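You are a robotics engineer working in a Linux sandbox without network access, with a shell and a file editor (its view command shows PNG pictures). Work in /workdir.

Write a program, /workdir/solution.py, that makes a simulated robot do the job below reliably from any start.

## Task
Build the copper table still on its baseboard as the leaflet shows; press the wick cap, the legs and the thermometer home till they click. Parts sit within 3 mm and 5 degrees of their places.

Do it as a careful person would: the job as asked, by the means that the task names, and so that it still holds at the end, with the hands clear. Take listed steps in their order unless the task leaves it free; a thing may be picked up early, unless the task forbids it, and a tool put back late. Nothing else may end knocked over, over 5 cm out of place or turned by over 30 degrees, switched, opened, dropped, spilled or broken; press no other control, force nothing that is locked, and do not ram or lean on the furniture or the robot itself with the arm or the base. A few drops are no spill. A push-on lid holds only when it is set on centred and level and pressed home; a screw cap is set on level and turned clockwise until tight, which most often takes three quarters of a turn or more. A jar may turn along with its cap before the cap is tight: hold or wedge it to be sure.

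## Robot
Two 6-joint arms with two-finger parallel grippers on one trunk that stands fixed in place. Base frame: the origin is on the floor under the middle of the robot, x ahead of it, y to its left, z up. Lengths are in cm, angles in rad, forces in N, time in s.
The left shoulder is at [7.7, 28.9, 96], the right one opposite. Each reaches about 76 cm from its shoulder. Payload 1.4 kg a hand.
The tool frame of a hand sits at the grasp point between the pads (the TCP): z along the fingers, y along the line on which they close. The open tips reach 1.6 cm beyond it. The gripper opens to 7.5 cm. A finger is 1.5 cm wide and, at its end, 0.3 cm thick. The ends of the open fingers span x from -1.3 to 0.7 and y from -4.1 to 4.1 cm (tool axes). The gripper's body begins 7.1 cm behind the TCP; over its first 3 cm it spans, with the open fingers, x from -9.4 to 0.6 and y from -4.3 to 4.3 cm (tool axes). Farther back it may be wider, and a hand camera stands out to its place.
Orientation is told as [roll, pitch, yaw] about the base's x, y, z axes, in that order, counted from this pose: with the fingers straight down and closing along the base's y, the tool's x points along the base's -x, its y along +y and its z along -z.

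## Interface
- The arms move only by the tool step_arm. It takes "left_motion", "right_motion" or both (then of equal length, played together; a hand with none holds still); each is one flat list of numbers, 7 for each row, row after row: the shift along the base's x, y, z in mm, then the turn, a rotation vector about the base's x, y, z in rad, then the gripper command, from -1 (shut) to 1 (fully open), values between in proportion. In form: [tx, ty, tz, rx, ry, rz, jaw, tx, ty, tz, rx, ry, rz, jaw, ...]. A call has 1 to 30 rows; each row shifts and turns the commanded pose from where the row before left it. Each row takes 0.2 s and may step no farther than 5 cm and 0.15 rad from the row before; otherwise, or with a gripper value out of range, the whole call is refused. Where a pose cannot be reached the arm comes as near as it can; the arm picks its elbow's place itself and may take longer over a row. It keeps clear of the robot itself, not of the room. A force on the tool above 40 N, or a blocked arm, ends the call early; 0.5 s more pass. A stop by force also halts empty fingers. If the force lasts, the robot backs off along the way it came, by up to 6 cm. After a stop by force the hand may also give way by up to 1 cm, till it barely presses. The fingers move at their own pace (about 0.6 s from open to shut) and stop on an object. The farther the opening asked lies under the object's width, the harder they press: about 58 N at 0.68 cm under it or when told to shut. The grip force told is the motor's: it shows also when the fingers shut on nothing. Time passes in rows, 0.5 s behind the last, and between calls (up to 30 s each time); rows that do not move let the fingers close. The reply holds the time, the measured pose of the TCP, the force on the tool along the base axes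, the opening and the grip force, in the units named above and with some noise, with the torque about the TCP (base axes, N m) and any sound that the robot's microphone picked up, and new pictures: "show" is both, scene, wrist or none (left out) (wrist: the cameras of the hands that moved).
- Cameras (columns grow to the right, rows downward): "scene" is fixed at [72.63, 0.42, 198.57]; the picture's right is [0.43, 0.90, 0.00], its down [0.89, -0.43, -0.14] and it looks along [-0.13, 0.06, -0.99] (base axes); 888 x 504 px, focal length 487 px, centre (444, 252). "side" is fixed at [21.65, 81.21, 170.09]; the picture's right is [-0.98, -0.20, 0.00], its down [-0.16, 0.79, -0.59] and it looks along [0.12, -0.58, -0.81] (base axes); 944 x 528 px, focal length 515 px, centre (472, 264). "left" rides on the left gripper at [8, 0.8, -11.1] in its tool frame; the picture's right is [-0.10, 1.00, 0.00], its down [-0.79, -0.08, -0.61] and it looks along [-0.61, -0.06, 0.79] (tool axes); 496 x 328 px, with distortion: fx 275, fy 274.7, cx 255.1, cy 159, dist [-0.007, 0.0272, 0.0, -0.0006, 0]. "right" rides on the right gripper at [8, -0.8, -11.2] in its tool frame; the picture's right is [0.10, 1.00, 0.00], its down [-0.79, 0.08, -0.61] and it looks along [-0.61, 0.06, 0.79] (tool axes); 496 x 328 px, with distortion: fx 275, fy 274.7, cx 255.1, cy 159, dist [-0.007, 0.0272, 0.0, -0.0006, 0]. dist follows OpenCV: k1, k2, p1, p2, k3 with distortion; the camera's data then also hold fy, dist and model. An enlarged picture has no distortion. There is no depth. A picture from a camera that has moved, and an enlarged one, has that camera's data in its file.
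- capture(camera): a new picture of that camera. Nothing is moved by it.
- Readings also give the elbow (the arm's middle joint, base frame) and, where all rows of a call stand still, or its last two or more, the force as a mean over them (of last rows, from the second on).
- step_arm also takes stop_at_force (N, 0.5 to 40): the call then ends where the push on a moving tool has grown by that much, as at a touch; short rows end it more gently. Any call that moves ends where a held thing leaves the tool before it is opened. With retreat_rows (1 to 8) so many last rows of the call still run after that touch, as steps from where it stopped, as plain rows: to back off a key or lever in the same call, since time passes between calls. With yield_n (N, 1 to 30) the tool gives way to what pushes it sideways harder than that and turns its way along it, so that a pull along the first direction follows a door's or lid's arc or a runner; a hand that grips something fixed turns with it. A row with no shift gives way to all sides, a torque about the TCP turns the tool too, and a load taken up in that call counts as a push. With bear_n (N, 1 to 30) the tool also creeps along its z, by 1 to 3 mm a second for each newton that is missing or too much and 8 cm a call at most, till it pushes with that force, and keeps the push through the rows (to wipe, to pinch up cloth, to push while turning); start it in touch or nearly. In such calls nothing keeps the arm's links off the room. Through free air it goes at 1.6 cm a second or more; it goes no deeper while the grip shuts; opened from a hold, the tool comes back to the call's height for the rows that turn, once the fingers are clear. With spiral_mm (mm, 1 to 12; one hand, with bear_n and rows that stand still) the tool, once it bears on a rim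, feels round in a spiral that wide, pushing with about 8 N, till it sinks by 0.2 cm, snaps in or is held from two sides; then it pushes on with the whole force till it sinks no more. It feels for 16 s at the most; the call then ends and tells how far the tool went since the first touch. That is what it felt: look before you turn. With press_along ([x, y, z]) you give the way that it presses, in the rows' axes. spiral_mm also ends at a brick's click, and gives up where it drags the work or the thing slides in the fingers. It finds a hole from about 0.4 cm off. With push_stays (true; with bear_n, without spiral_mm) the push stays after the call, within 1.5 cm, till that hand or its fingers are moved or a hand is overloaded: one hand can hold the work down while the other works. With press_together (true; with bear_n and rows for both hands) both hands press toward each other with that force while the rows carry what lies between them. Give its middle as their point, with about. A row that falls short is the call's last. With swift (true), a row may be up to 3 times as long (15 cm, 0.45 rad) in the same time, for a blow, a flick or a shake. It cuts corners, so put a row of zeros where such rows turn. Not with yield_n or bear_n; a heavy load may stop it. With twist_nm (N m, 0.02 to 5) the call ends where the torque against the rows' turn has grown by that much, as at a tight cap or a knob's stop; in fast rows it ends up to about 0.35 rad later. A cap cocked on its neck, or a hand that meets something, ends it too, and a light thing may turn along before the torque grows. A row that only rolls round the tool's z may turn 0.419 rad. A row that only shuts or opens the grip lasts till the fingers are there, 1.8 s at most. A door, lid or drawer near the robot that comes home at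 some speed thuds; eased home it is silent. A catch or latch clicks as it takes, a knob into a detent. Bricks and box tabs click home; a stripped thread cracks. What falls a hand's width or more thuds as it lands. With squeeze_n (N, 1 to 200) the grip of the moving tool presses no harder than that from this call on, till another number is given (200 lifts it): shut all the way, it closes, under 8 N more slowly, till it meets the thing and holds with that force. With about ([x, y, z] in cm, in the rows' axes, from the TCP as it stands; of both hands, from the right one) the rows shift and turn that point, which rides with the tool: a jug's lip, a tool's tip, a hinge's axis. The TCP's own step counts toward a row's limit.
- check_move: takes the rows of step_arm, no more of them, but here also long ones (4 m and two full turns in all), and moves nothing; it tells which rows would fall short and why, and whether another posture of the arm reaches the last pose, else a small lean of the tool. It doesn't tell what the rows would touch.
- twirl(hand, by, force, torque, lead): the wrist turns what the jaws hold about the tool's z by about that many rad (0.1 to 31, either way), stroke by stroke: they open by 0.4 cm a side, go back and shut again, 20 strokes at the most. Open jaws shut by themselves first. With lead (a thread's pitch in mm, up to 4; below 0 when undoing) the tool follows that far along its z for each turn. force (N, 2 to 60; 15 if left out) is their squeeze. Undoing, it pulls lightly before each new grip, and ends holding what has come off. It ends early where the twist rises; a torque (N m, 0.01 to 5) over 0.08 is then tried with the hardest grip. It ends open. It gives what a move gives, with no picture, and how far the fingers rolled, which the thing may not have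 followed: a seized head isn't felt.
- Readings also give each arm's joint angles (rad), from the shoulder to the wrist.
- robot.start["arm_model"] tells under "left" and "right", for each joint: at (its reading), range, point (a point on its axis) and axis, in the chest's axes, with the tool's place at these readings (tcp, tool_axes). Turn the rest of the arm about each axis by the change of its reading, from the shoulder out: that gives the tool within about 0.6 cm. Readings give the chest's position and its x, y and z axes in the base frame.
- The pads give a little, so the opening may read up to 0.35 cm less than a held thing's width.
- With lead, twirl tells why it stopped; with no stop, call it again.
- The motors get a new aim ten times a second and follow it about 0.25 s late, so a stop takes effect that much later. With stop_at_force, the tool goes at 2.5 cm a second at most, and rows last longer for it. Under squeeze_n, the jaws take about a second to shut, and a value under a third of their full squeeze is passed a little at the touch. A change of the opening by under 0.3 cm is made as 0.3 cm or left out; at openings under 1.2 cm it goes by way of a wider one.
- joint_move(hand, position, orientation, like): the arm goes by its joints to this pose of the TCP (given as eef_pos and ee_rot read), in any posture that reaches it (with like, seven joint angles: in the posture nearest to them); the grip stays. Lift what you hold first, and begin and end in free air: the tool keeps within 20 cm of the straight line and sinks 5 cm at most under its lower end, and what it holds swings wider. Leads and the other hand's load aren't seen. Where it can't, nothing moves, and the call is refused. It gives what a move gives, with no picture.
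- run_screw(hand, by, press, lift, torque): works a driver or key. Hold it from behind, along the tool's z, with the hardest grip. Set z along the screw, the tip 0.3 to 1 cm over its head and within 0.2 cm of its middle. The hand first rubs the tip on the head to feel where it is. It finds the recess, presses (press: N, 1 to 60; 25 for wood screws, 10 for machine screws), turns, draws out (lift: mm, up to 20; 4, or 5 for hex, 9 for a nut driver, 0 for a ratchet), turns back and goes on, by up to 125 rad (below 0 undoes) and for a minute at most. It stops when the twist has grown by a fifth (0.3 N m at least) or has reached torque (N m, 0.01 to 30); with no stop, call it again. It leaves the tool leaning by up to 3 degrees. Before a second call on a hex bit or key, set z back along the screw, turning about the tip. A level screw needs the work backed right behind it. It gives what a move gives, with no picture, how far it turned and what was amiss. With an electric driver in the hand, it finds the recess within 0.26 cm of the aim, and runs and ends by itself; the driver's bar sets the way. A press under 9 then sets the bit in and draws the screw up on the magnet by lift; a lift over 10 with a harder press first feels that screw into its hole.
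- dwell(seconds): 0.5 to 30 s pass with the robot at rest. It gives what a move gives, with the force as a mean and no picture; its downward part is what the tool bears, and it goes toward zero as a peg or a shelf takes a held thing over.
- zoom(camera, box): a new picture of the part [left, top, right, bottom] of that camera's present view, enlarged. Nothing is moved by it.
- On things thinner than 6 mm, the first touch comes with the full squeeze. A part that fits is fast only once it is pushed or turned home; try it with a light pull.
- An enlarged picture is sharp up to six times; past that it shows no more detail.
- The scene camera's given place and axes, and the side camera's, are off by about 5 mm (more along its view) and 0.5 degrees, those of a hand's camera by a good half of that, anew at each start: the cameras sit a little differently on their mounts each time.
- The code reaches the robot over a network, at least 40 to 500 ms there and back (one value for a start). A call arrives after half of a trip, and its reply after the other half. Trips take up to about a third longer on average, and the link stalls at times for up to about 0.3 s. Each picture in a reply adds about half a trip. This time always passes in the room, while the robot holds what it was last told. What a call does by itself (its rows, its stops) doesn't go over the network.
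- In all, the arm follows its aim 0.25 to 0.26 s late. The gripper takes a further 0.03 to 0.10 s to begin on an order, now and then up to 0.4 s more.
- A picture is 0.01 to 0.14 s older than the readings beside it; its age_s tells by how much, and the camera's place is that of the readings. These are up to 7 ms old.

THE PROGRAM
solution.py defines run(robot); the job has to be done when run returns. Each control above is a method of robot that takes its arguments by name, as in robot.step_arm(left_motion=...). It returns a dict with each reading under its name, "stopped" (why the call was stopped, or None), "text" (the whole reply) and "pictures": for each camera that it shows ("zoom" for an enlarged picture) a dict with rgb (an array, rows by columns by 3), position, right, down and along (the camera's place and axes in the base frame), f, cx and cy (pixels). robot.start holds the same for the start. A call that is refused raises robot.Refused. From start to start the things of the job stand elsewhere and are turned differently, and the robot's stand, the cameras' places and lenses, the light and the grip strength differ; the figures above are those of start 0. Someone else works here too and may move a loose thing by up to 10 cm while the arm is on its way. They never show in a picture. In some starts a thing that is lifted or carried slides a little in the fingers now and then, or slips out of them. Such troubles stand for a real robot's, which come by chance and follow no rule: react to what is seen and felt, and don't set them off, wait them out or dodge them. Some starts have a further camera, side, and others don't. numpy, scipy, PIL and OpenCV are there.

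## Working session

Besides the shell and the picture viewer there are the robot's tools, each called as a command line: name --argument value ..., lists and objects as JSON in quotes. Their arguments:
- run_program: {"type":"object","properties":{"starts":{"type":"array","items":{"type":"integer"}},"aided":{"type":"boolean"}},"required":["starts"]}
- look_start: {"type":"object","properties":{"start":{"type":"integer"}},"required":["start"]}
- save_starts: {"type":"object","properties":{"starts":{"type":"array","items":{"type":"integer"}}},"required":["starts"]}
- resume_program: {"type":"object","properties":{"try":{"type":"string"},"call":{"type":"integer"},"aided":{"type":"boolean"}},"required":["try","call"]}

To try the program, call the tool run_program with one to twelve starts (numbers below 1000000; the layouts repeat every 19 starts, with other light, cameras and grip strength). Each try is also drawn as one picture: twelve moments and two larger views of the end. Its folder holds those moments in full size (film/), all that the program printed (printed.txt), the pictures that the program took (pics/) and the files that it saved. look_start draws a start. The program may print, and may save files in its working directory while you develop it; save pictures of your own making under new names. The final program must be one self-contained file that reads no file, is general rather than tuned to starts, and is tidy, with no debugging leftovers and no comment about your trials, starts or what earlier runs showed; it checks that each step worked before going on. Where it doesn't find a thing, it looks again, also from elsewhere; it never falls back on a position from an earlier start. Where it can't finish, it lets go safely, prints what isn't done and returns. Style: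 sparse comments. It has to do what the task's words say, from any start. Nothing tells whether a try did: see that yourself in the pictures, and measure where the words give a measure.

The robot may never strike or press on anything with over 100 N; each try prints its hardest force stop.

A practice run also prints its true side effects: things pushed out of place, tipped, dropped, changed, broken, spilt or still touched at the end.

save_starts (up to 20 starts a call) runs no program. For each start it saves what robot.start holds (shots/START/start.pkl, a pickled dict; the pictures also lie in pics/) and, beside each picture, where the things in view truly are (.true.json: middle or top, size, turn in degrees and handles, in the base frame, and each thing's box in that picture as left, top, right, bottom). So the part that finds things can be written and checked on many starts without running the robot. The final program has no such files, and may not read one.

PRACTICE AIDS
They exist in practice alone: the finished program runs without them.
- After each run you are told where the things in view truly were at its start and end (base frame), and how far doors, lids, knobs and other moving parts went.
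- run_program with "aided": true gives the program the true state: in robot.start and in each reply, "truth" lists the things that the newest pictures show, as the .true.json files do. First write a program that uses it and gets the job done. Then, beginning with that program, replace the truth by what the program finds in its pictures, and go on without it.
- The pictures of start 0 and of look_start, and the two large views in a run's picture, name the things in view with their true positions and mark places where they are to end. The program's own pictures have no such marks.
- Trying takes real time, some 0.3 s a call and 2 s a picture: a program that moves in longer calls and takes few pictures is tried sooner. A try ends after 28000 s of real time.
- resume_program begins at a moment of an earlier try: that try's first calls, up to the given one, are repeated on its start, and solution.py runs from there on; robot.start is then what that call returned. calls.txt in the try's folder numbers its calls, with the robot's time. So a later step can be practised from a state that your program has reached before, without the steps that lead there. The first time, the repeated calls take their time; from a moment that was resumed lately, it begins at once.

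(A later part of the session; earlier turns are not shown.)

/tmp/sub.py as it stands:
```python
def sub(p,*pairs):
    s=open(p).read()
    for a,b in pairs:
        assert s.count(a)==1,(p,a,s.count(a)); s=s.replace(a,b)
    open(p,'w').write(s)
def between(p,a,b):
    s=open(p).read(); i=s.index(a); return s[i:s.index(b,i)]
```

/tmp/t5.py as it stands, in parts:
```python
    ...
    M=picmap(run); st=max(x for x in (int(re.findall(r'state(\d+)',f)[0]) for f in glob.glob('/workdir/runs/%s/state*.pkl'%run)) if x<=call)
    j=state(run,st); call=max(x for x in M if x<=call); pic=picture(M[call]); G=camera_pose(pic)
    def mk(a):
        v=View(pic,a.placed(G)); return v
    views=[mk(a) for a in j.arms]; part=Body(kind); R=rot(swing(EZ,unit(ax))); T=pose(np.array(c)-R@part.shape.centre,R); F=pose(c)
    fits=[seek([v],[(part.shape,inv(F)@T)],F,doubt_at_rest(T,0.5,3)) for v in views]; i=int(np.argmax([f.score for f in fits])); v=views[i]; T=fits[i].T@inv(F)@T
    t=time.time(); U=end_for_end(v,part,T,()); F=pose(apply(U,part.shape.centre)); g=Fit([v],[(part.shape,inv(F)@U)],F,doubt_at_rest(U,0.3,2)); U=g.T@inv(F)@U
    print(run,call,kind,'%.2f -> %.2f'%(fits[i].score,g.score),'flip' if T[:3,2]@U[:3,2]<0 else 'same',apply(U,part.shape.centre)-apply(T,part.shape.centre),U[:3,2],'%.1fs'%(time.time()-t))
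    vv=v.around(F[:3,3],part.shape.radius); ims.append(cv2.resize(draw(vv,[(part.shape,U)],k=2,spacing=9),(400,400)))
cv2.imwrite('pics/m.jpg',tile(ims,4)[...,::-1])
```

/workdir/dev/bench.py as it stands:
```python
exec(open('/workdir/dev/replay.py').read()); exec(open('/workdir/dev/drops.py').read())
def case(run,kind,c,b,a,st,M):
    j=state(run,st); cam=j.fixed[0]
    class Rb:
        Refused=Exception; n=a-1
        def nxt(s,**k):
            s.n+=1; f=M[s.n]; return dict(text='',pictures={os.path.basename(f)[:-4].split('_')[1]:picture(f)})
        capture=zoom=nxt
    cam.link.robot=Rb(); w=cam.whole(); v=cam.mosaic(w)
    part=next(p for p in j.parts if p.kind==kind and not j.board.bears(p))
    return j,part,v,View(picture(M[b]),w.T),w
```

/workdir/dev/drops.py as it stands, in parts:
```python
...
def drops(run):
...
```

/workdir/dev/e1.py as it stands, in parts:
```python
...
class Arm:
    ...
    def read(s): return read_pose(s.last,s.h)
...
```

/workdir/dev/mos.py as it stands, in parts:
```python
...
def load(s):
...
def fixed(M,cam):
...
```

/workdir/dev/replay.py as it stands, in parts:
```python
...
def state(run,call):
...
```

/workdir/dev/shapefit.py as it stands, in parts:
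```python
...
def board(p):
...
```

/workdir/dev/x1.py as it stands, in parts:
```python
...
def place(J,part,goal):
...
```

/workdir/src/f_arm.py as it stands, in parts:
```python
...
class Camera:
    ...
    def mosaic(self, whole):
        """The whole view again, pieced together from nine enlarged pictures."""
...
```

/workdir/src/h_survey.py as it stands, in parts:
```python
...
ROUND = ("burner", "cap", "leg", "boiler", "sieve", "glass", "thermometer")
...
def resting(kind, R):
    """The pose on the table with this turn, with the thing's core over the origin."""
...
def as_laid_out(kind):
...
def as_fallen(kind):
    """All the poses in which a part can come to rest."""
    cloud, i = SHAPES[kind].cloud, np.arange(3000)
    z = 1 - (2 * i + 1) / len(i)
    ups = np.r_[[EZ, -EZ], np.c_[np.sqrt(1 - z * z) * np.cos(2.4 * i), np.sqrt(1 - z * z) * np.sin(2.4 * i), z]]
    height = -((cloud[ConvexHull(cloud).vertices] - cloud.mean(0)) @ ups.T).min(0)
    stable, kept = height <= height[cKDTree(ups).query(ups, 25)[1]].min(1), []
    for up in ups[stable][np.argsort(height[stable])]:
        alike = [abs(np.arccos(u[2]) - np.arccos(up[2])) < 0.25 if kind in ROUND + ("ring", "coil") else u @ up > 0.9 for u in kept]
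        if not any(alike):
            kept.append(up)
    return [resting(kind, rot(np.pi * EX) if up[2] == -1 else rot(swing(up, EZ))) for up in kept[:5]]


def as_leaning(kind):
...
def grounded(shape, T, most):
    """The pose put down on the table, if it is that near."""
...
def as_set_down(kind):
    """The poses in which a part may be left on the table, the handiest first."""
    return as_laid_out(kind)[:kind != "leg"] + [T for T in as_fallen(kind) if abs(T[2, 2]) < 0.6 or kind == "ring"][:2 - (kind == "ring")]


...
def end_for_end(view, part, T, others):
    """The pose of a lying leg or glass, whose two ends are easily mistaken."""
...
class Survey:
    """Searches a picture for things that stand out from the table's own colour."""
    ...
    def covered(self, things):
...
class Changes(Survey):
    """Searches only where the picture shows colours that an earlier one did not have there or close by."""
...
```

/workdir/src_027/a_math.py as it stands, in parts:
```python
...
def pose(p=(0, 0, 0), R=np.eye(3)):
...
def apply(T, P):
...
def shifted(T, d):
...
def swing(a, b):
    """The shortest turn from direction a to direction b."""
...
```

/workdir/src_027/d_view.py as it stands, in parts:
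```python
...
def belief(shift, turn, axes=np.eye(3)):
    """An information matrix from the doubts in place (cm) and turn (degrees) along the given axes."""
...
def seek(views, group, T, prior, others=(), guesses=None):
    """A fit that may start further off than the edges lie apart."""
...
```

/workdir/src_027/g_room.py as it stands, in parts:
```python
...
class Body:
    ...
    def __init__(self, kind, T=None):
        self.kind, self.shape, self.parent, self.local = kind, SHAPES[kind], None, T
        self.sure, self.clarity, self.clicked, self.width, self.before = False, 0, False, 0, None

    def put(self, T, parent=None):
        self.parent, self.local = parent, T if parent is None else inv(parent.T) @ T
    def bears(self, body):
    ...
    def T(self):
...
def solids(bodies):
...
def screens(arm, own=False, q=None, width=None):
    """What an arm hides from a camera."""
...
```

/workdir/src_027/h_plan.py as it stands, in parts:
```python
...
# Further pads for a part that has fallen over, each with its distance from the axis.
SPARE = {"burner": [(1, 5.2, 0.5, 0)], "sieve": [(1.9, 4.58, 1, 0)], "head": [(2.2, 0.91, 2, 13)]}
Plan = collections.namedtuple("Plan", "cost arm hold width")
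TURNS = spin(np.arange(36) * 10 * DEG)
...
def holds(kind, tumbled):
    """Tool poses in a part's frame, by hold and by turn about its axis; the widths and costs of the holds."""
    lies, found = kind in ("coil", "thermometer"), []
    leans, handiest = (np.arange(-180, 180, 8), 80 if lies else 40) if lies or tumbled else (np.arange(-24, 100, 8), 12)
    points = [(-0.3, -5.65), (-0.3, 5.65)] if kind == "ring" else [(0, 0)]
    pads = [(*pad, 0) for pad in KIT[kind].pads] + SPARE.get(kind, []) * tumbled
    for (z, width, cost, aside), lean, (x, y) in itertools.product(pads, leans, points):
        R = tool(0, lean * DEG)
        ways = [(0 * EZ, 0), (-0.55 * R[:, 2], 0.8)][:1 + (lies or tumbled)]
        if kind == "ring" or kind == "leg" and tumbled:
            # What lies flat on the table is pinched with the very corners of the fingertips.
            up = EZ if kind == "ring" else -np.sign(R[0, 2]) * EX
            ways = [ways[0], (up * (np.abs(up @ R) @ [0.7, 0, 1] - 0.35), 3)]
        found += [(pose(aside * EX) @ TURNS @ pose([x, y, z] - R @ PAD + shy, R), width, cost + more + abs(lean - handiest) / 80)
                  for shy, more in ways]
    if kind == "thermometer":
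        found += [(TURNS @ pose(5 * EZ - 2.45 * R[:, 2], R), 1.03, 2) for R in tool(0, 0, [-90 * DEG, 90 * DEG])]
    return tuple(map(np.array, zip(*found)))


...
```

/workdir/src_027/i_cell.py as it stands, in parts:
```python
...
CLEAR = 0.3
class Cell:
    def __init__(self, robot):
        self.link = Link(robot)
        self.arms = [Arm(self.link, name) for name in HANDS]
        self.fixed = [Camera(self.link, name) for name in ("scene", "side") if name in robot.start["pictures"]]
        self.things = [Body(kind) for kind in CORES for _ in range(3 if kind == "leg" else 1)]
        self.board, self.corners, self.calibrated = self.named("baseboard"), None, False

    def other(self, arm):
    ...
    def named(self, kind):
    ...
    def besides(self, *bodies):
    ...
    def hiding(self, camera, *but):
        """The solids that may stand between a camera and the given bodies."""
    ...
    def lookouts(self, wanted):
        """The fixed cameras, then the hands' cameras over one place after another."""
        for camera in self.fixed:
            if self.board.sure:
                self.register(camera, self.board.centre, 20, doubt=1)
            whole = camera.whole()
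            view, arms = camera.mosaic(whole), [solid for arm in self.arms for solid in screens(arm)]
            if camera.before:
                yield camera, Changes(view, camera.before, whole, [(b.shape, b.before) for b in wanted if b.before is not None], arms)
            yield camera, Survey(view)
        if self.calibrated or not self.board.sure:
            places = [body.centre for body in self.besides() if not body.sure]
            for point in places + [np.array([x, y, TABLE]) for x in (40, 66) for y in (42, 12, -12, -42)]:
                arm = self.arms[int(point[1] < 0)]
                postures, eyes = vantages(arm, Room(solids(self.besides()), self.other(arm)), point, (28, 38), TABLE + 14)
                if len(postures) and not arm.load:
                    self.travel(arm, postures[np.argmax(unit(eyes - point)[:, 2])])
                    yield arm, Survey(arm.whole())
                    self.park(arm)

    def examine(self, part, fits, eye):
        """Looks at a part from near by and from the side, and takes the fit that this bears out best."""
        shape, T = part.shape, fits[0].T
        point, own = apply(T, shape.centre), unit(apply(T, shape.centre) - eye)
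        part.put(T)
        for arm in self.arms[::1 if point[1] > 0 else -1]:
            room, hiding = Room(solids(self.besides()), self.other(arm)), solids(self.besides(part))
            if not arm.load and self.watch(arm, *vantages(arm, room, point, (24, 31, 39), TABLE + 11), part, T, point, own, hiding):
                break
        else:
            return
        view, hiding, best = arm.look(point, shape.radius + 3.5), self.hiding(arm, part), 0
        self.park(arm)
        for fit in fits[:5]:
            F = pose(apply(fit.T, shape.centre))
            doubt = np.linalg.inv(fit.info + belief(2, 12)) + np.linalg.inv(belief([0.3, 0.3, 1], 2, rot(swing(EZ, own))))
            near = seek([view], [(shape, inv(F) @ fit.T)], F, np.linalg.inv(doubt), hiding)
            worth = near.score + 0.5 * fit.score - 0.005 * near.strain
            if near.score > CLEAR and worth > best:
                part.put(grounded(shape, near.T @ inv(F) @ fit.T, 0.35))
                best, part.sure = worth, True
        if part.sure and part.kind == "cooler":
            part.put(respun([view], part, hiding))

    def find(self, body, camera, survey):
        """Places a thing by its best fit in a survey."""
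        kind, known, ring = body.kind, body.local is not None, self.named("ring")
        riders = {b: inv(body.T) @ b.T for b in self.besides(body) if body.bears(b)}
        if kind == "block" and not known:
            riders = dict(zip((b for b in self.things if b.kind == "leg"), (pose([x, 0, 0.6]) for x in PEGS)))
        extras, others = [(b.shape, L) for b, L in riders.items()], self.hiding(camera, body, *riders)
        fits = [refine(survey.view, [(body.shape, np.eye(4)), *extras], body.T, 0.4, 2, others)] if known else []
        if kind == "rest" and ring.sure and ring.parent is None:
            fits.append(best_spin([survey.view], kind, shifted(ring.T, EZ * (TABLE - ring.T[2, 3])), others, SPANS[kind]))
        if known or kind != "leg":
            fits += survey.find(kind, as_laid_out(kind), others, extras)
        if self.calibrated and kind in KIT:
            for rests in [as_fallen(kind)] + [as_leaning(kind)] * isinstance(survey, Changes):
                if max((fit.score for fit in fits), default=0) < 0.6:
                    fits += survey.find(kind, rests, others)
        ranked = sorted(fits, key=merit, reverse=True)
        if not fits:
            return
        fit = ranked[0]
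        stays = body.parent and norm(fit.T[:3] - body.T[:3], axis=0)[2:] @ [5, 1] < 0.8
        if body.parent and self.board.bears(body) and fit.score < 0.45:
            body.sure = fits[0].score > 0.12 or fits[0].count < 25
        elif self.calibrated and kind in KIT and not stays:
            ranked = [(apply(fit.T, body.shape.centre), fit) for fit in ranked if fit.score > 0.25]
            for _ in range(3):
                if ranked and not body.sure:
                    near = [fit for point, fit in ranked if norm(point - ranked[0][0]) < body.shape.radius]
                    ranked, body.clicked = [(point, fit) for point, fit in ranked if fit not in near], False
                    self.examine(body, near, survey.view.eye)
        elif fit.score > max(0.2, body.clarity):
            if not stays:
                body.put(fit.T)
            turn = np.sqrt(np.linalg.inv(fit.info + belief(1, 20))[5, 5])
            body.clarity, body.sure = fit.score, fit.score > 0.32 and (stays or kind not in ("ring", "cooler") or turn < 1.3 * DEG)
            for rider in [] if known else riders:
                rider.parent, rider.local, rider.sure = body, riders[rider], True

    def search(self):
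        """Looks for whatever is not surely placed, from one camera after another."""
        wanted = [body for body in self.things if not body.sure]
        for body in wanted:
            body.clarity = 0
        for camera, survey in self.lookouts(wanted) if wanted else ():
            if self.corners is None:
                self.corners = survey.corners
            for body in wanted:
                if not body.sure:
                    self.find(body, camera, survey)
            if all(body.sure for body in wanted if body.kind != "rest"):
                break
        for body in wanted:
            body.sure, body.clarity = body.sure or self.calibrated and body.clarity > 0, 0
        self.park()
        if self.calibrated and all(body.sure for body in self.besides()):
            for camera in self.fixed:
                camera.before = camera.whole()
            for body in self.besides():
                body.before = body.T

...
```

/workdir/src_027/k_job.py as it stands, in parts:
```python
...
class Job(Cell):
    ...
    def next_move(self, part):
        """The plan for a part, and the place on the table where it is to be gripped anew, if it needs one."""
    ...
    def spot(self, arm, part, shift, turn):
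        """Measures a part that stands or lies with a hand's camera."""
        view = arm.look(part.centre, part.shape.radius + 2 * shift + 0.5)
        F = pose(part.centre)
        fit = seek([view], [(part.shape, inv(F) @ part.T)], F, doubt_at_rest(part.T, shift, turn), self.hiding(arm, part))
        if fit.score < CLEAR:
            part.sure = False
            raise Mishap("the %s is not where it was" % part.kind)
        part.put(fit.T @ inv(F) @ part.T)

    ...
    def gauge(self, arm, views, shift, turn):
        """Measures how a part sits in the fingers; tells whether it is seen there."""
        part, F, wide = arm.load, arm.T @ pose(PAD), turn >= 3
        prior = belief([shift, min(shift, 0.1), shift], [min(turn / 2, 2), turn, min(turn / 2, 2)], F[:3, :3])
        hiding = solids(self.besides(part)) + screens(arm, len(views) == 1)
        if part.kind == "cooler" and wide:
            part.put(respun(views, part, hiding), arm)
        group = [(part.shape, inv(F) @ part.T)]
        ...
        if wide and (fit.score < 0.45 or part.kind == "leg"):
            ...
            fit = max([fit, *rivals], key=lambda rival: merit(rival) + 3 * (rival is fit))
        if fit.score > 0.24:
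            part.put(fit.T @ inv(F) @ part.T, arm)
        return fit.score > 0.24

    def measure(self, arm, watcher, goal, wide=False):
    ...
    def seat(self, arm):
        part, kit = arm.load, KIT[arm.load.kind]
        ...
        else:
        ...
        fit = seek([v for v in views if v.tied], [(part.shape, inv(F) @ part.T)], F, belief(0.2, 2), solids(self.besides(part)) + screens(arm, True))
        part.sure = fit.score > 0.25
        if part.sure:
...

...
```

```bash
cd /workdir; cat dev/fake.py; sed -i 's/t=time.time(); U=/t0=time.time(); U=/; s/time.time()-t)/time.time()-t0)/; s/G=camera_pose/GG=camera_pose/; s/placed(G)/placed(GG)/' /tmp/t5.py
```

```text
# dry check of planner pieces without the simulator
exec(open('/workdir/dev/mos.py').read()); import os; os.chdir('/tmp'); exec(open('/workdir/dev/hooks.py').read())
class R:
    def __init__(s,n): s.start=pickle.load(open(f'/workdir/shots/{n}/start.pkl','rb'))
def world(n):
    J=Job(R(3)); pend=list(J.things)
    for k,T in pickle.load(open(f'/workdir/dev/sv_scene{n}.pkl','rb')):
        b=next(b for b in pend if b.kind==k); pend.remove(b); b.put(T); b.sure=True
    J.corners=Survey(stitched(load(n)['scene'])).corners
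    return J
if __name__=='__main__':
  for n in map(int,sys.argv[1:]):
    J=world(n); legs=[b for b in J.things if b.kind=='leg']; J.sockets=dict(zip(legs,THIRDS)); out=[]; t=time.time()
    J.shift=lambda p,plan,T:(out.append('EARLY '+p.kind),p.put(T))
    for p in J.parts[1:]: J.prepare(p)
    for k in KIT:
        for part in (legs if k=='leg' else [J.named(k)]):
            goal=J.goal(part); r=J.choose(part,part.T,goal); d=J.detour(part,as_set_down(k)[0],goal) if r.cost>3.5 else None
            out.append('%s %.1f%s%s'%(k[:3],r.cost,r.arm and '/%s%d'%(r.arm.name[0],np.degrees(np.arccos(np.clip(-r.hold[2,2],-1,1)))) or '',d and '(via %.1f)'%d[0] or ''))
            part.put(goal,J.named(KIT[k].on))
    print(n,*out,'%.0fs'%(time.time()-t),flush=True)
def from_state(path):
    calls,things,arms,drifts,corners,sockets,lenses,mounts=pickle.load(open('/workdir/'+path,'rb'))
    j=Job(R(3)); j.corners=corners; j.calibrated=True; j.sockets={j.things[i]:p for i,p in sockets.items()}
    for a,s,m in zip(j.arms,arms,mounts): a.bias,a.mount,a.stand,a.lead,a.loose,a.jaw=s; a.given_mount=m; a.drift=a.stand
    for b,(k,T,p,sure,cl,ck) in zip(j.things,things): b.local=None if T is False else T; b.sure,b.clarity,b.clicked=sure,cl,ck
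    Ts=[b.local for b in j.things]
    for b,T,t in zip(j.things,Ts,things):
        if t[2] is not None: b.parent,b.local=j.things[t[2]],inv(Ts[t[2]])@T
    return j
```

```bash
cd /workdir; sed -i 's/R=rot(swing(EZ,unit(ax))); T=pose(np.array(c)-R@part.shape.centre,R)/Rr=rot(swing(EZ,unit(ax))); T=pose(np.array(c)-Rr@part.shape.centre,Rr)/; s#pics/m.jpg#/workdir/pics/m.jpg#' /tmp/t5.py; python3 /tmp/t5.py
```

```text
027_start56 312 leg 0.58 -> 0.58 same [ 0.01  0.02 -0.03] [0.98 0.22 0.  ] 0.2s
027_start56 317 leg 0.66 -> 0.66 same [ 0.01 -0.   -0.03] [0.98 0.22 0.01] 0.2s
027_start56 320 leg 0.52 -> 0.56 same [ 0.12  0.01 -0.24] [0.97 0.22 0.01] 0.2s
027_start56 400 leg 0.43 -> 0.50 flip [ 0.22 -0.81 -0.01] [ 0.27 -0.96 -0.02] 0.2s
027_start57 453 leg 0.50 -> 0.51 same [ 0.04  0.05 -0.04] [-0.21  0.98 -0.04] 0.2s
027_start59 286 leg 0.39 -> 0.38 flip [-0.32 -0.4   0.08] [0.51 0.86 0.03] 0.2s
027_start63 412 leg 0.62 -> 0.62 same [ 0.01  0.01 -0.01] [ 0.85  0.53 -0.05] 0.2s
027_start60 666 glass 0.30 -> 0.30 same [-0.  0.  0.] [-0.58  0.82 -0.01] 0.3s
027_start60 672 glass 0.20 -> 0.20 same [-0.01  0.    0.04] [-0.59  0.79  0.13] 0.4s
027_start60 719 glass 0.30 -> 0.31 same [-0.07  0.06  0.03] [-0.58  0.82 -0.01] 0.3s
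027_start60 724 glass 0.29 -> 0.29 flip [-0.2   0.27  0.03] [ 0.58 -0.81 -0.01] 0.5s
```

View /workdir/pics/m.jpg

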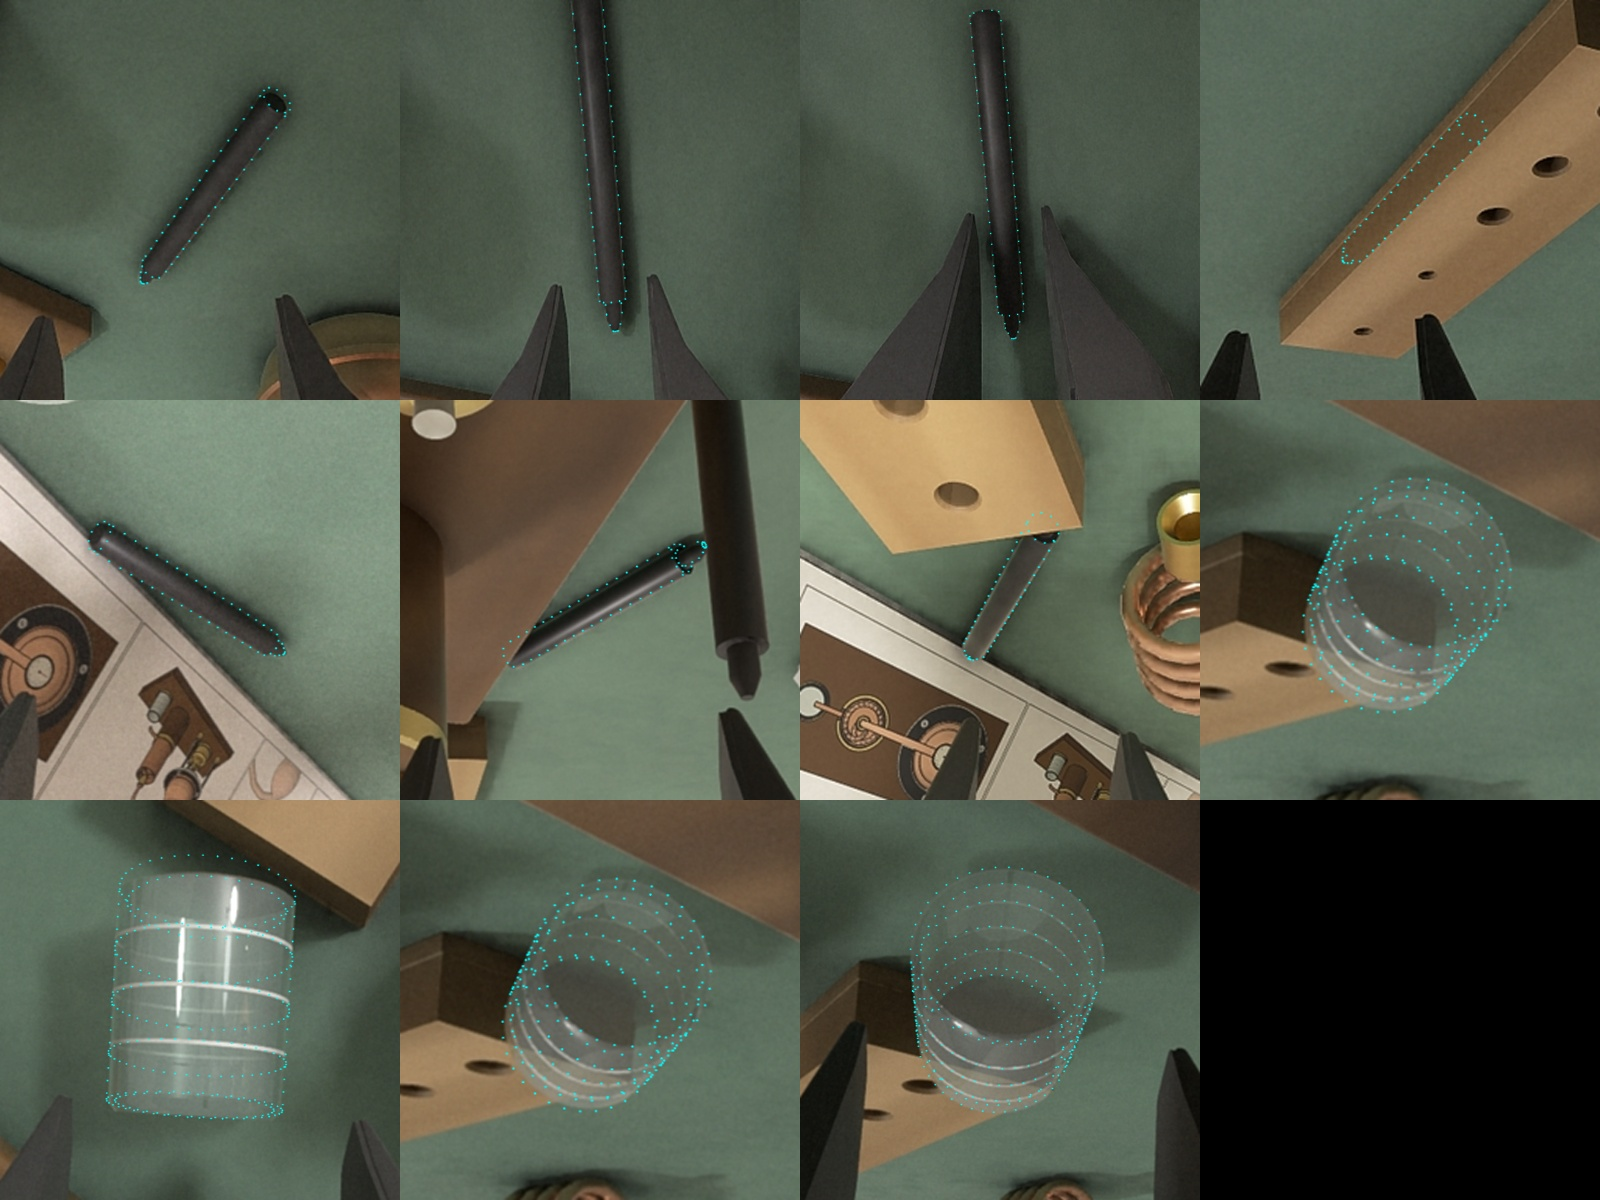

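```bash
cd /workdir; python3 - <<'E'
exec(open('dev/sub.py').read())
sub('src/i_cell.py',
('''            view, arms = camera.mosaic(whole), [solid for arm in self.arms for solid in screens(arm)]
            if camera.before:
                yield camera, Changes(view, camera.before, whole, [(b.shape, b.before) for b in wanted if b.before is not None], arms)
            yield camera, Survey(view)
''','''            view = camera.mosaic(whole)
            if camera.before:
                lost = [(b.shape, b.before) for b in wanted if b.before is not None]
                moved = solids(b for b in self.besides() if b.sure and (b.before is None or norm(b.T - b.before) > 1))
                changes = Changes(view, camera.before, whole, lost, moved)
                self.changes = self.changes or changes
                yield camera, changes
            yield camera, Survey(view)
'''),
('''        self.board, self.corners, self.calibrated = self.named("baseboard"), None, False
''','''        self.board, self.corners, self.changes, self.calibrated = self.named("baseboard"), None, None, False
'''),
('''        for body in wanted:
            body.clarity = 0
        for camera''','''        for body in wanted:
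            body.clarity, self.changes = 0, None
        for camera'''),
('''            F = pose(apply(fit.T, shape.centre))
            doubt = np.linalg.inv(fit.info + belief(2, 12)) + np.linalg.inv(belief([0.3, 0.3, 1], 2, rot(swing(EZ, own))))
            near = seek([view], [(shape, inv(F) @ fit.T)], F, np.linalg.inv(doubt), hiding)
            worth = near.score + 0.5 * fit.score - 0.005 * near.strain
            if near.score > CLEAR and worth > best:
                part.put(grounded(shape, near.T @ inv(F) @ fit.T, 0.35))
                best, part.sure = worth, True
''','''            F = pose(apply(fit.T, shape.centre))
            doubt = np.linalg.inv(fit.info + belief(2, 12)) + np.linalg.inv(belief([0.5, 0.5, 1], 2, rot(swing(EZ, own))))
            near = seek([view], [(shape, inv(F) @ fit.T)], F, np.linalg.inv(doubt), hiding)
            worth = near.score + 0.5 * fit.score - 0.005 * near.strain
            if near.score > CLEAR * part.faint and worth > best:
                part.put(grounded(shape, end_for_end(view, part, near.T @ inv(F) @ fit.T, hiding), 0.35))
                best, part.sure = worth, True
'''),
('''        if known or kind != "leg":
            fits += survey.find(kind, as_laid_out(kind), others, extras)
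        if self.calibrated and kind in KIT:
            for rests in [as_fallen(kind)] + [as_leaning(kind)] * isinstance(survey, Changes):
                if max((fit.score for fit in fits), default=0) < 0.6:
                    fits += survey.find(kind, rests, others)
        ranked = sorted(fits, key=merit, reverse=True)
        if not fits:
            return
        fit = ranked[0]
        stays = body.parent and norm(fit.T[:3] - body.T[:3], axis=0)[2:] @ [5, 1] < 0.8
        if body.parent and self.board.bears(body) and fit.score < 0.45:
            body.sure = fits[0].score > 0.12 or fits[0].count < 25
        elif self.calibrated and kind in KIT and not stays:
            ranked = [(apply(fit.T, body.shape.centre), fit) for fit in ranked if fit.score > 0.25]
            for _ in range(3):
                if ranked and not body.sure:
                    near = [fit for point, fit in ranked if norm(point - ranked[0][0]) < body.shape.radius]
                    ranked, body.clicked = [(point, fit) for point, fit in ranked if fit not in near], False
                    self.examine(body, near, survey.view.eye)
''','''        strayed = self.calibrated and kind in KIT
        fits += survey.find(kind, as_laid_out(kind) * (kind != "leg") + as_fallen(kind) * strayed, others, extras)
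        if not fits:
            return
        fit = max(fits, key=merit)
        stays = body.parent and norm(fit.T[:3] - body.T[:3], axis=0)[2:] @ [5, 1] < 0.8
        if body.parent and self.board.bears(body) and fit.score < 0.45:
            body.sure = fits[0].score > 0.12 or fits[0].count < 25
        elif strayed and not stays:
            self.track(body, fits, survey, others)
'''),
('''    def find(self, body, camera, survey):''','''    def track(self, part, fits, survey, others):
        """Examines the likeliest places of a part that has strayed."""
        shape, likely = part.shape, []
        leaning = isinstance(survey, Changes) and max(fit.score for fit in fits) < 0.6
        for fit in fits + survey.find(part.kind, as_leaning(part.kind) * leaning, others):
            support = self.changes.support(shape, fit.T, self.hiding(self.fixed[0], part)) if self.changes else 1
            if fit.score > 0.25 * part.faint and support > 0.3:
                worth = fit.score * support * np.sqrt(survey.covered([(shape, fit.T)]).sum()) * (1.3 if fit in fits else 1)
                likely.append((worth, apply(fit.T, shape.centre), fit))
        likely.sort(key=lambda place: -place[0])
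        for _ in range(3):
            if likely and not part.sure:
                near = [fit for _, point, fit in likely if norm(point - likely[0][1]) < shape.radius]
                likely, part.clicked = [place for place in likely if place[2] not in near], False
                self.examine(part, near, survey.view.eye)

    def find(self, body, camera, survey):'''),
('for fit in fits[:5]:','for fit in fits[:6]:'))
sub('src/g_room.py',('''        self.sure, self.clarity, self.clicked, self.width, self.before = False, 0, False, 0, None
''','''        self.sure, self.clarity, self.clicked, self.width, self.before = False, 0, False, 0, None
        self.faint = 0.68 if kind == "glass" else 1
'''))
sub('src/k_job.py',('if fit.score < CLEAR:','if fit.score < CLEAR * part.faint:'),
('''        if fit.score > 0.24:
            part.put(fit.T @ inv(F) @ part.T, arm)
        return fit.score > 0.24
''','''        seen = fit.score > 0.24 * part.faint
        if seen:
            part.put(fit.T @ inv(F) @ part.T, arm)
        return seen
'''),('part.sure = fit.score > 0.25','part.sure = fit.score > 0.25 * part.faint'))
E
cat > /tmp/t4.py <<'E'
exec(open('/workdir/dev/bench.py').read())
for D in drops('027')[int(sys.argv[1])::2]:
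    j,b,v,before,w=case(*D); t=time.time(); b.sure=False; b.before=b.T; b.put(shifted(as_set_down(b.kind)[0],[45,0,0]))
    sv=j.changes=Changes(v,before,w,[(b.shape,b.before)],[]); print(D[0],D[1],flush=True)
    def ex(part,fits,eye):
        print('  examine',*['%.2f/%.2f %s %.1f;'%(f.score,sv.support(b.shape,f.T,j.hiding(j.fixed[0],b)),np.round(apply(f.T,b.shape.centre),0),f.T[2,2]) for f in fits[:3]])
    j.examine=ex; Cell.find(j,b,j.fixed[0],sv); print('   %.0fs'%(time.time()-t))
    if len(sys.argv)>2: Cell.find(j,b,j.fixed[0],Survey(v)); print('   plain %.0fs'%(time.time()-t))
E
(python3 /tmp/t4.py 0 1 > /tmp/o0 2>&1 & python3 /tmp/t4.py 1 1 > /tmp/o1 2>&1; wait); cat /tmp/o0 /tmp/o1
```

```text
027_start56 leg
Traceback (most recent call last):
  File "/tmp/t4.py", line 7, in <module>
    j.examine=ex; Cell.find(j,b,j.fixed[0],sv); print('   %.0fs'%(time.time()-t))
                  ~~~~~~~~~^^^^^^^^^^^^^^^^^^^
  File "/workdir/src/i_cell.py", line 157, in find
    self.track(body, fits, survey, others)
    ~~~~~~~~~~^^^^^^^^^^^^^^^^^^^^^^^^^^^^
  File "/workdir/src/i_cell.py", line 126, in track
    for fit in fits + survey.find(part.kind, as_leaning(part.kind) * leaning, others):
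                                             ~~~~~~~~~~~~~~~~~~~~~~^~~~~~~~~
TypeError: can't multiply sequence by non-int of type 'numpy.bool'
027_start57 cap
Traceback (most recent call last):
  File "/tmp/t4.py", line 7, in <module>
    j.examine=ex; Cell.find(j,b,j.fixed[0],sv); print('   %.0fs'%(time.time()-t))
                  ~~~~~~~~~^^^^^^^^^^^^^^^^^^^
  File "/workdir/src/i_cell.py", line 157, in find
    self.track(body, fits, survey, others)
    ~~~~~~~~~~^^^^^^^^^^^^^^^^^^^^^^^^^^^^
  File "/workdir/src/i_cell.py", line 126, in track
    for fit in fits + survey.find(part.kind, as_leaning(part.kind) * leaning, others):
                                             ~~~~~~~~~~~~~~~~~~~~~~^~~~~~~~~
TypeError: can't multiply sequence by non-int of type 'numpy.bool'
```

```bash
cd /workdir; python3 - <<'E'
exec(open('dev/sub.py').read())
sub('src/i_cell.py',
('''        leaning = isinstance(survey, Changes) and max(fit.score for fit in fits) < 0.6
        for fit in fits + survey.find(part.kind, as_leaning(part.kind) * leaning, others):
''','''        puzzled = isinstance(survey, Changes) and max(fit.score for fit in fits) < 0.6
        for fit in fits + (survey.find(part.kind, as_leaning(part.kind), others) if puzzled else []):
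'''),
('''as_laid_out(kind) * (kind != "leg") + as_fallen(kind) * strayed, others''','''as_laid_out(kind) * (kind != "leg") + (as_fallen(kind) if strayed else []), others'''))
E
(python3 /tmp/t4.py 0 1 > /tmp/o0 2>&1 & python3 /tmp/t4.py 1 1 > /tmp/o1 2>&1; wait); cat /tmp/o0 /tmp/o1
```

```text
027_start56 leg
  examine 0.61/0.95 [52.  1. 77.] -0.6; 0.50/0.95 [51.  2. 77.] 0.6; 0.47/0.96 [53. -0. 77.] 0.6;
   10s
   plain 19s
027_start57 leg
  examine 0.49/0.96 [68. -5. 75.] -0.0; 0.63/0.99 [67. -5. 77.] -0.5; 0.44/0.99 [68. -5. 75.] 0.0;
   14s
  examine 0.60/0.99 [68. -5. 75.] -0.0; 0.47/0.98 [67. -4. 75.] 0.0; 0.45/0.99 [68. -5. 75.] 0.0;
   plain 28s
027_start58 ring
  examine 0.65/0.91 [64. 35. 76.] 1.0; 0.43/0.85 [64. 35. 74.] -1.0;
   26s
   plain 26s
027_start59 leg
  examine 0.68/0.99 [ 54. -13.  75.] 0.0; 0.64/0.99 [ 54. -13.  75.] -0.0; 0.64/0.98 [ 54. -15.  74.] -0.0;
   4s
  examine 0.57/0.99 [ 55. -13.  74.] -0.0; 0.35/0.89 [ 55. -13.  75.] -0.0;
   plain 12s
027_start60 ring
  examine 0.59/0.86 [55. 31. 74.] -1.0; 0.68/0.83 [54. 30. 76.] 1.0;
   20s
  examine 0.59/0.86 [55. 31. 74.] -1.0;
   plain 23s
027_start61 leg
  examine 0.61/0.99 [60.  0. 75.] 0.0; 0.62/0.99 [60.  0. 74.] 0.0; 0.46/0.99 [60.  1. 74.] 0.0;
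   3s
  examine 0.62/0.99 [60.  0. 74.] -0.0; 0.46/0.99 [60.  1. 74.] 0.0;
   plain 12s
027_start62 leg
  examine 0.36/0.99 [ 53. -17.  75.] 0.0; 0.34/0.99 [ 53. -18.  75.] 0.0; 0.32/0.99 [ 53. -17.  75.] -0.0;
   22s
  examine 0.36/0.99 [ 53. -17.  75.] -0.0; 0.34/0.99 [ 53. -18.  74.] 0.0; 0.32/0.99 [ 53. -17.  75.] -0.0;
   plain 32s
027_start63 leg
  examine 0.52/0.99 [ 72. -11.  74.] -0.0; 0.58/0.98 [ 72. -10.  75.] -0.2; 0.61/0.99 [73. -9. 77.] -0.6;
  examine 0.42/0.64 [ 66. -16.  75.] -0.1;
  examine 0.43/0.99 [66. -7. 77.] -0.6;
   19s
   plain 28s
027_start57 cap
  examine 0.76/0.99 [36. -6. 75.] 1.0; 0.53/0.99 [36. -6. 75.] -1.0; 0.43/0.99 [36. -6. 75.] -0.7;
   6s
  examine 0.76/0.99 [36. -6. 75.] 1.0; 0.53/0.99 [36. -6. 75.] -1.0; 0.43/0.99 [36. -6. 75.] -0.7;
   plain 26s
027_start58 burner
  examine 0.76/0.99 [34. 13. 76.] 1.0; 0.50/0.98 [34. 13. 76.] -0.8; 0.48/0.98 [34. 13. 76.] -0.8;
   5s
  examine 0.76/0.99 [34. 13. 76.] 1.0; 0.60/0.99 [34. 13. 76.] -1.0; 0.50/0.98 [34. 13. 76.] -0.8;
   plain 15s
027_start58 cooler
  examine 0.37/0.97 [ 36. -14.  78.] -0.0;
   32s
   plain 67s
027_start60 cap
  examine 0.75/0.97 [73. 13. 76.] 0.7; 0.56/0.97 [73. 13. 76.] 0.5; 0.54/0.97 [73. 13. 75.] -1.0;
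   10s
  examine 0.51/0.97 [73. 13. 75.] -1.0; 0.46/0.99 [73. 13. 75.] -0.7; 0.46/0.96 [73. 13. 75.] -0.7;
   plain 21s
027_start60 glass
  examine 0.24/0.92 [ 54. -15.  76.] 0.0; 0.22/0.95 [ 54. -15.  76.] -1.0; 0.21/0.95 [ 54. -15.  76.] 1.0;
   9s
  examine 0.22/0.95 [ 54. -15.  76.] 1.0; 0.19/0.93 [ 54. -14.  76.] -1.0;
   plain 66s
027_start62 burner
  examine 0.61/0.99 [24. -1. 76.] 1.0; 0.39/0.99 [24. -0. 76.] -0.8; 0.38/0.99 [24. -1. 76.] -0.8;
   10s
  examine 0.61/0.99 [24. -1. 76.] 1.0; 0.42/0.99 [25. -0. 76.] -0.8; 0.41/0.99 [24. -1. 76.] -0.8;
   plain 20s
027_start63 cap
  examine 0.72/0.89 [48. 14. 75.] 1.0; 0.57/0.97 [48. 14. 75.] -1.0; 0.49/0.90 [49. 14. 75.] -0.7;
   2s
   plain 10s
```

```bash
cd /workdir; python3 - <<'E'
exec(open('dev/sub.py').read())
sub('src/h_survey.py',
('''    cloud, i = SHAPES[kind].cloud, np.arange(3000)
''','''    if kind == "ring":
        return [resting(kind, np.eye(3))]
    cloud, i = SHAPES[kind].cloud, np.arange(3000)
'''),('''if kind in ROUND + ("ring", "coil") else u @ up''','''if kind in ROUND + ("coil",) else u @ up'''),
('''if abs(T[2, 2]) < 0.6 or kind == "ring"][:2 - (kind == "ring")]''','''if abs(T[2, 2]) < 0.6 or kind == "ring"][:2]'''))
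E
cat > /tmp/t6.py <<'E'
exec(open('/workdir/dev/bench.py').read())
import os
P='/tmp/legs.pkl'
if not os.path.exists(P):
    out={}
    for D in drops('027'):
        if D[1]!='leg': continue
        j,b,v,before,w=case(*D); b.sure=False; b.before=b.T; b.put(shifted(as_set_down(b.kind)[0],[45,0,0]))
        sv=j.changes=Changes(v,before,w,[(b.shape,b.before)],[])
        def ex(part,fits,eye): out[D[0],D[5]]=fits[0].T; part.sure=True
        j.examine=ex; Cell.find(j,b,j.fixed[0],sv)
    pickle.dump(out,open(P,'wb'))
for (run,st),T in list(pickle.load(open(P,'rb')).items())[int(sys.argv[1])::2]:
  for flip in (0,1):
    j=state(run,st); part=next(p for p in j.parts if p.kind=='leg' and not j.board.bears(p))
    T=grounded(part.shape,T,0.35)
    part.put(T@pose(10*EZ,rot(np.pi*EX)) if flip else T); s='%s %s %s:'%(run,part.centre,part.T[:3,2]); t1=time.time()
    try:
        for i in range(4):
            plan,place=j.next_move(part); s+=' %.1f/%s'%(plan.cost,plan.arm.name[0])
            if place is None: break
            s+='>%s'%place[:2,3]; part.put(place)
        else: s+='LOOP'
    except Mishap: s+='FAIL'
    print(s,'%.0fs'%(time.time()-t1),flush=True)
E
python3 /tmp/t6.py 0 > /tmp/o0 2>&1;  python3 /tmp/t6.py 1 > /tmp/o1 2>&1; cat /tmp/o0 /tmp/o1
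```

```text
027_start56 [51.51  1.2  76.92] [-0.73  0.33 -0.6 ]: 6.2/r>[ 34.7  -44.79] 5.2/r 21s
027_start56 [51.44  1.23 76.86] [ 0.73 -0.33  0.6 ]: 1.7/r 0s
027_start59 [ 54.45 -13.34  74.51] [0.54 0.84 0.  ]: 6.4/r>[ 25.76 -20.99] 5.2/r 25s
027_start59 [ 54.51 -13.25  74.51] [-0.54 -0.84 -0.  ]: 6.6/r 11s
027_start62 [ 53.09 -17.02  74.51] [ 0.26 -0.97  0.  ]: 5.9/r 13s
027_start62 [ 53.11 -17.11  74.51] [-0.26  0.97 -0.  ]: 5.9/r 12s
027_start57 [67.71 -5.4  74.51] [-0.3   0.96 -0.  ]:FAIL 2s
027_start57 [67.68 -5.31 74.51] [ 0.3  -0.96  0.  ]:FAIL 2s
027_start61 [59.69  0.42 74.57] [0.49 0.87 0.02]:FAIL 2s
027_start61 [59.74  0.51 74.57] [-0.49 -0.87 -0.02]: 7.1/r>[40.7  24.21] 5.4/l 25s
027_start63 [ 71.99 -10.63  74.51] [ 0.86  0.51 -0.  ]: 8.9/r>[ 33.79 -37.3 ] 5.5/r 16s
027_start63 [ 72.07 -10.58  74.51] [-0.86 -0.51  0.  ]: 7.1/r>[40.7  21.21] 5.3/l 21s
```

```bash
cd /workdir; python3 - <<'E'
exec(open('dev/sub.py').read())
sub('src/h_plan.py',
('''"head": [(2.2, 0.91, 2, 13)]}''','''"head": [(2.2, 0.91, 2, 13)],
         "leg": [(1, 1, 1.5, 0), (3, 1, 1, 0)]}'''))
E
python3 /tmp/t6.py 0 > /tmp/o0 2>&1 & python3 /tmp/t6.py 1 > /tmp/o1 2>&1; wait; cat /tmp/o0 /tmp/o1
python3 - <<'E'
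exec(open('/workdir/dev/sub.py').read())
sub('/workdir/src/h_plan.py',
('''        found += [(pose(aside * EX) @ TURNS @ pose([x, y, z] - R @ PAD + shy, R), width, cost + more + abs(lean - handiest) / 80)
                  for shy, more in ways]
''','''        # A lying leg may be met aslant: the closing fingers swing it round.
        slants = (0, -0.5, 0.5) if kind == "leg" and tumbled and z != 6.5 and lean % 24 == 12 else (0,)
        found += [(pose(aside * EX) @ TURNS @ pose([x, y, z], rot(slant * EX)) @ pose(shy - R @ PAD, R), width,
                   cost + more + abs(lean - handiest) / 80 + 8 * abs(slant)) for slant in slants for shy, more in ways[slant != 0:]]
'''))
E
python3 /tmp/t6.py 0 > /tmp/o0 2>&1 & python3 /tmp/t6.py 1 > /tmp/o1 2>&1; wait; cat /tmp/o0 /tmp/o1
```

```text
027_start56 [51.51  1.2  76.92] [-0.73  0.33 -0.6 ]: 6.2/r>[ 34.7  -44.79] 5.2/r 37s
027_start56 [51.44  1.23 76.86] [ 0.73 -0.33  0.6 ]: 1.7/r 1s
027_start59 [ 54.45 -13.34  74.51] [0.54 0.84 0.  ]: 6.4/r>[ 25.76 -20.99] 5.2/r 51s
027_start59 [ 54.51 -13.25  74.51] [-0.54 -0.84 -0.  ]: 6.6/r 22s
027_start62 [ 53.09 -17.02  74.51] [ 0.26 -0.97  0.  ]: 5.9/r 24s
027_start62 [ 53.11 -17.11  74.51] [-0.26  0.97 -0.  ]: 5.9/r 25s
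027_start57 [67.71 -5.4  74.51] [-0.3   0.96 -0.  ]:FAIL 3s
027_start57 [67.68 -5.31 74.51] [ 0.3  -0.96  0.  ]:FAIL 3s
027_start61 [59.69  0.42 74.57] [0.49 0.87 0.02]:FAIL 3s
027_start61 [59.74  0.51 74.57] [-0.49 -0.87 -0.02]: 7.1/r>[40.7  24.21] 5.4/l 44s
027_start63 [ 71.99 -10.63  74.51] [ 0.86  0.51 -0.  ]: 8.9/r>[ 33.79 -37.3 ] 5.5/r 31s
027_start63 [ 72.07 -10.58  74.51] [-0.86 -0.51  0.  ]: 7.1/r>[40.7  21.21] 5.3/l 39s
027_start56 [51.51  1.2  76.92] [-0.73  0.33 -0.6 ]: 6.2/r>[ 34.7  -44.79] 5.2/r 41s
027_start56 [51.44  1.23 76.86] [ 0.73 -0.33  0.6 ]: 1.7/r 1s
027_start59 [ 54.45 -13.34  74.51] [0.54 0.84 0.  ]: 6.4/r>[ 25.76 -20.99] 5.2/r 61s
027_start59 [ 54.51 -13.25  74.51] [-0.54 -0.84 -0.  ]: 6.6/r 26s
027_start62 [ 53.09 -17.02  74.51] [ 0.26 -0.97  0.  ]: 5.9/r 26s
027_start62 [ 53.11 -17.11  74.51] [-0.26  0.97 -0.  ]: 5.9/r 26s
027_start57 [67.71 -5.4  74.51] [-0.3   0.96 -0.  ]:FAIL 4s
027_start57 [67.68 -5.31 74.51] [ 0.3  -0.96  0.  ]:FAIL 3s
027_start61 [59.69  0.42 74.57] [0.49 0.87 0.02]: 13.2/r>[ 32.24 -44.01] 5.2/r 38s
027_start61 [59.74  0.51 74.57] [-0.49 -0.87 -0.02]: 7.1/r>[40.7  24.21] 5.4/l 56s
027_start63 [ 71.99 -10.63  74.51] [ 0.86  0.51 -0.  ]: 8.9/r>[ 33.79 -37.3 ] 5.5/r 37s
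027_start63 [ 72.07 -10.58  74.51] [-0.86 -0.51  0.  ]: 7.1/r>[40.7  21.21] 5.3/l 42s
```

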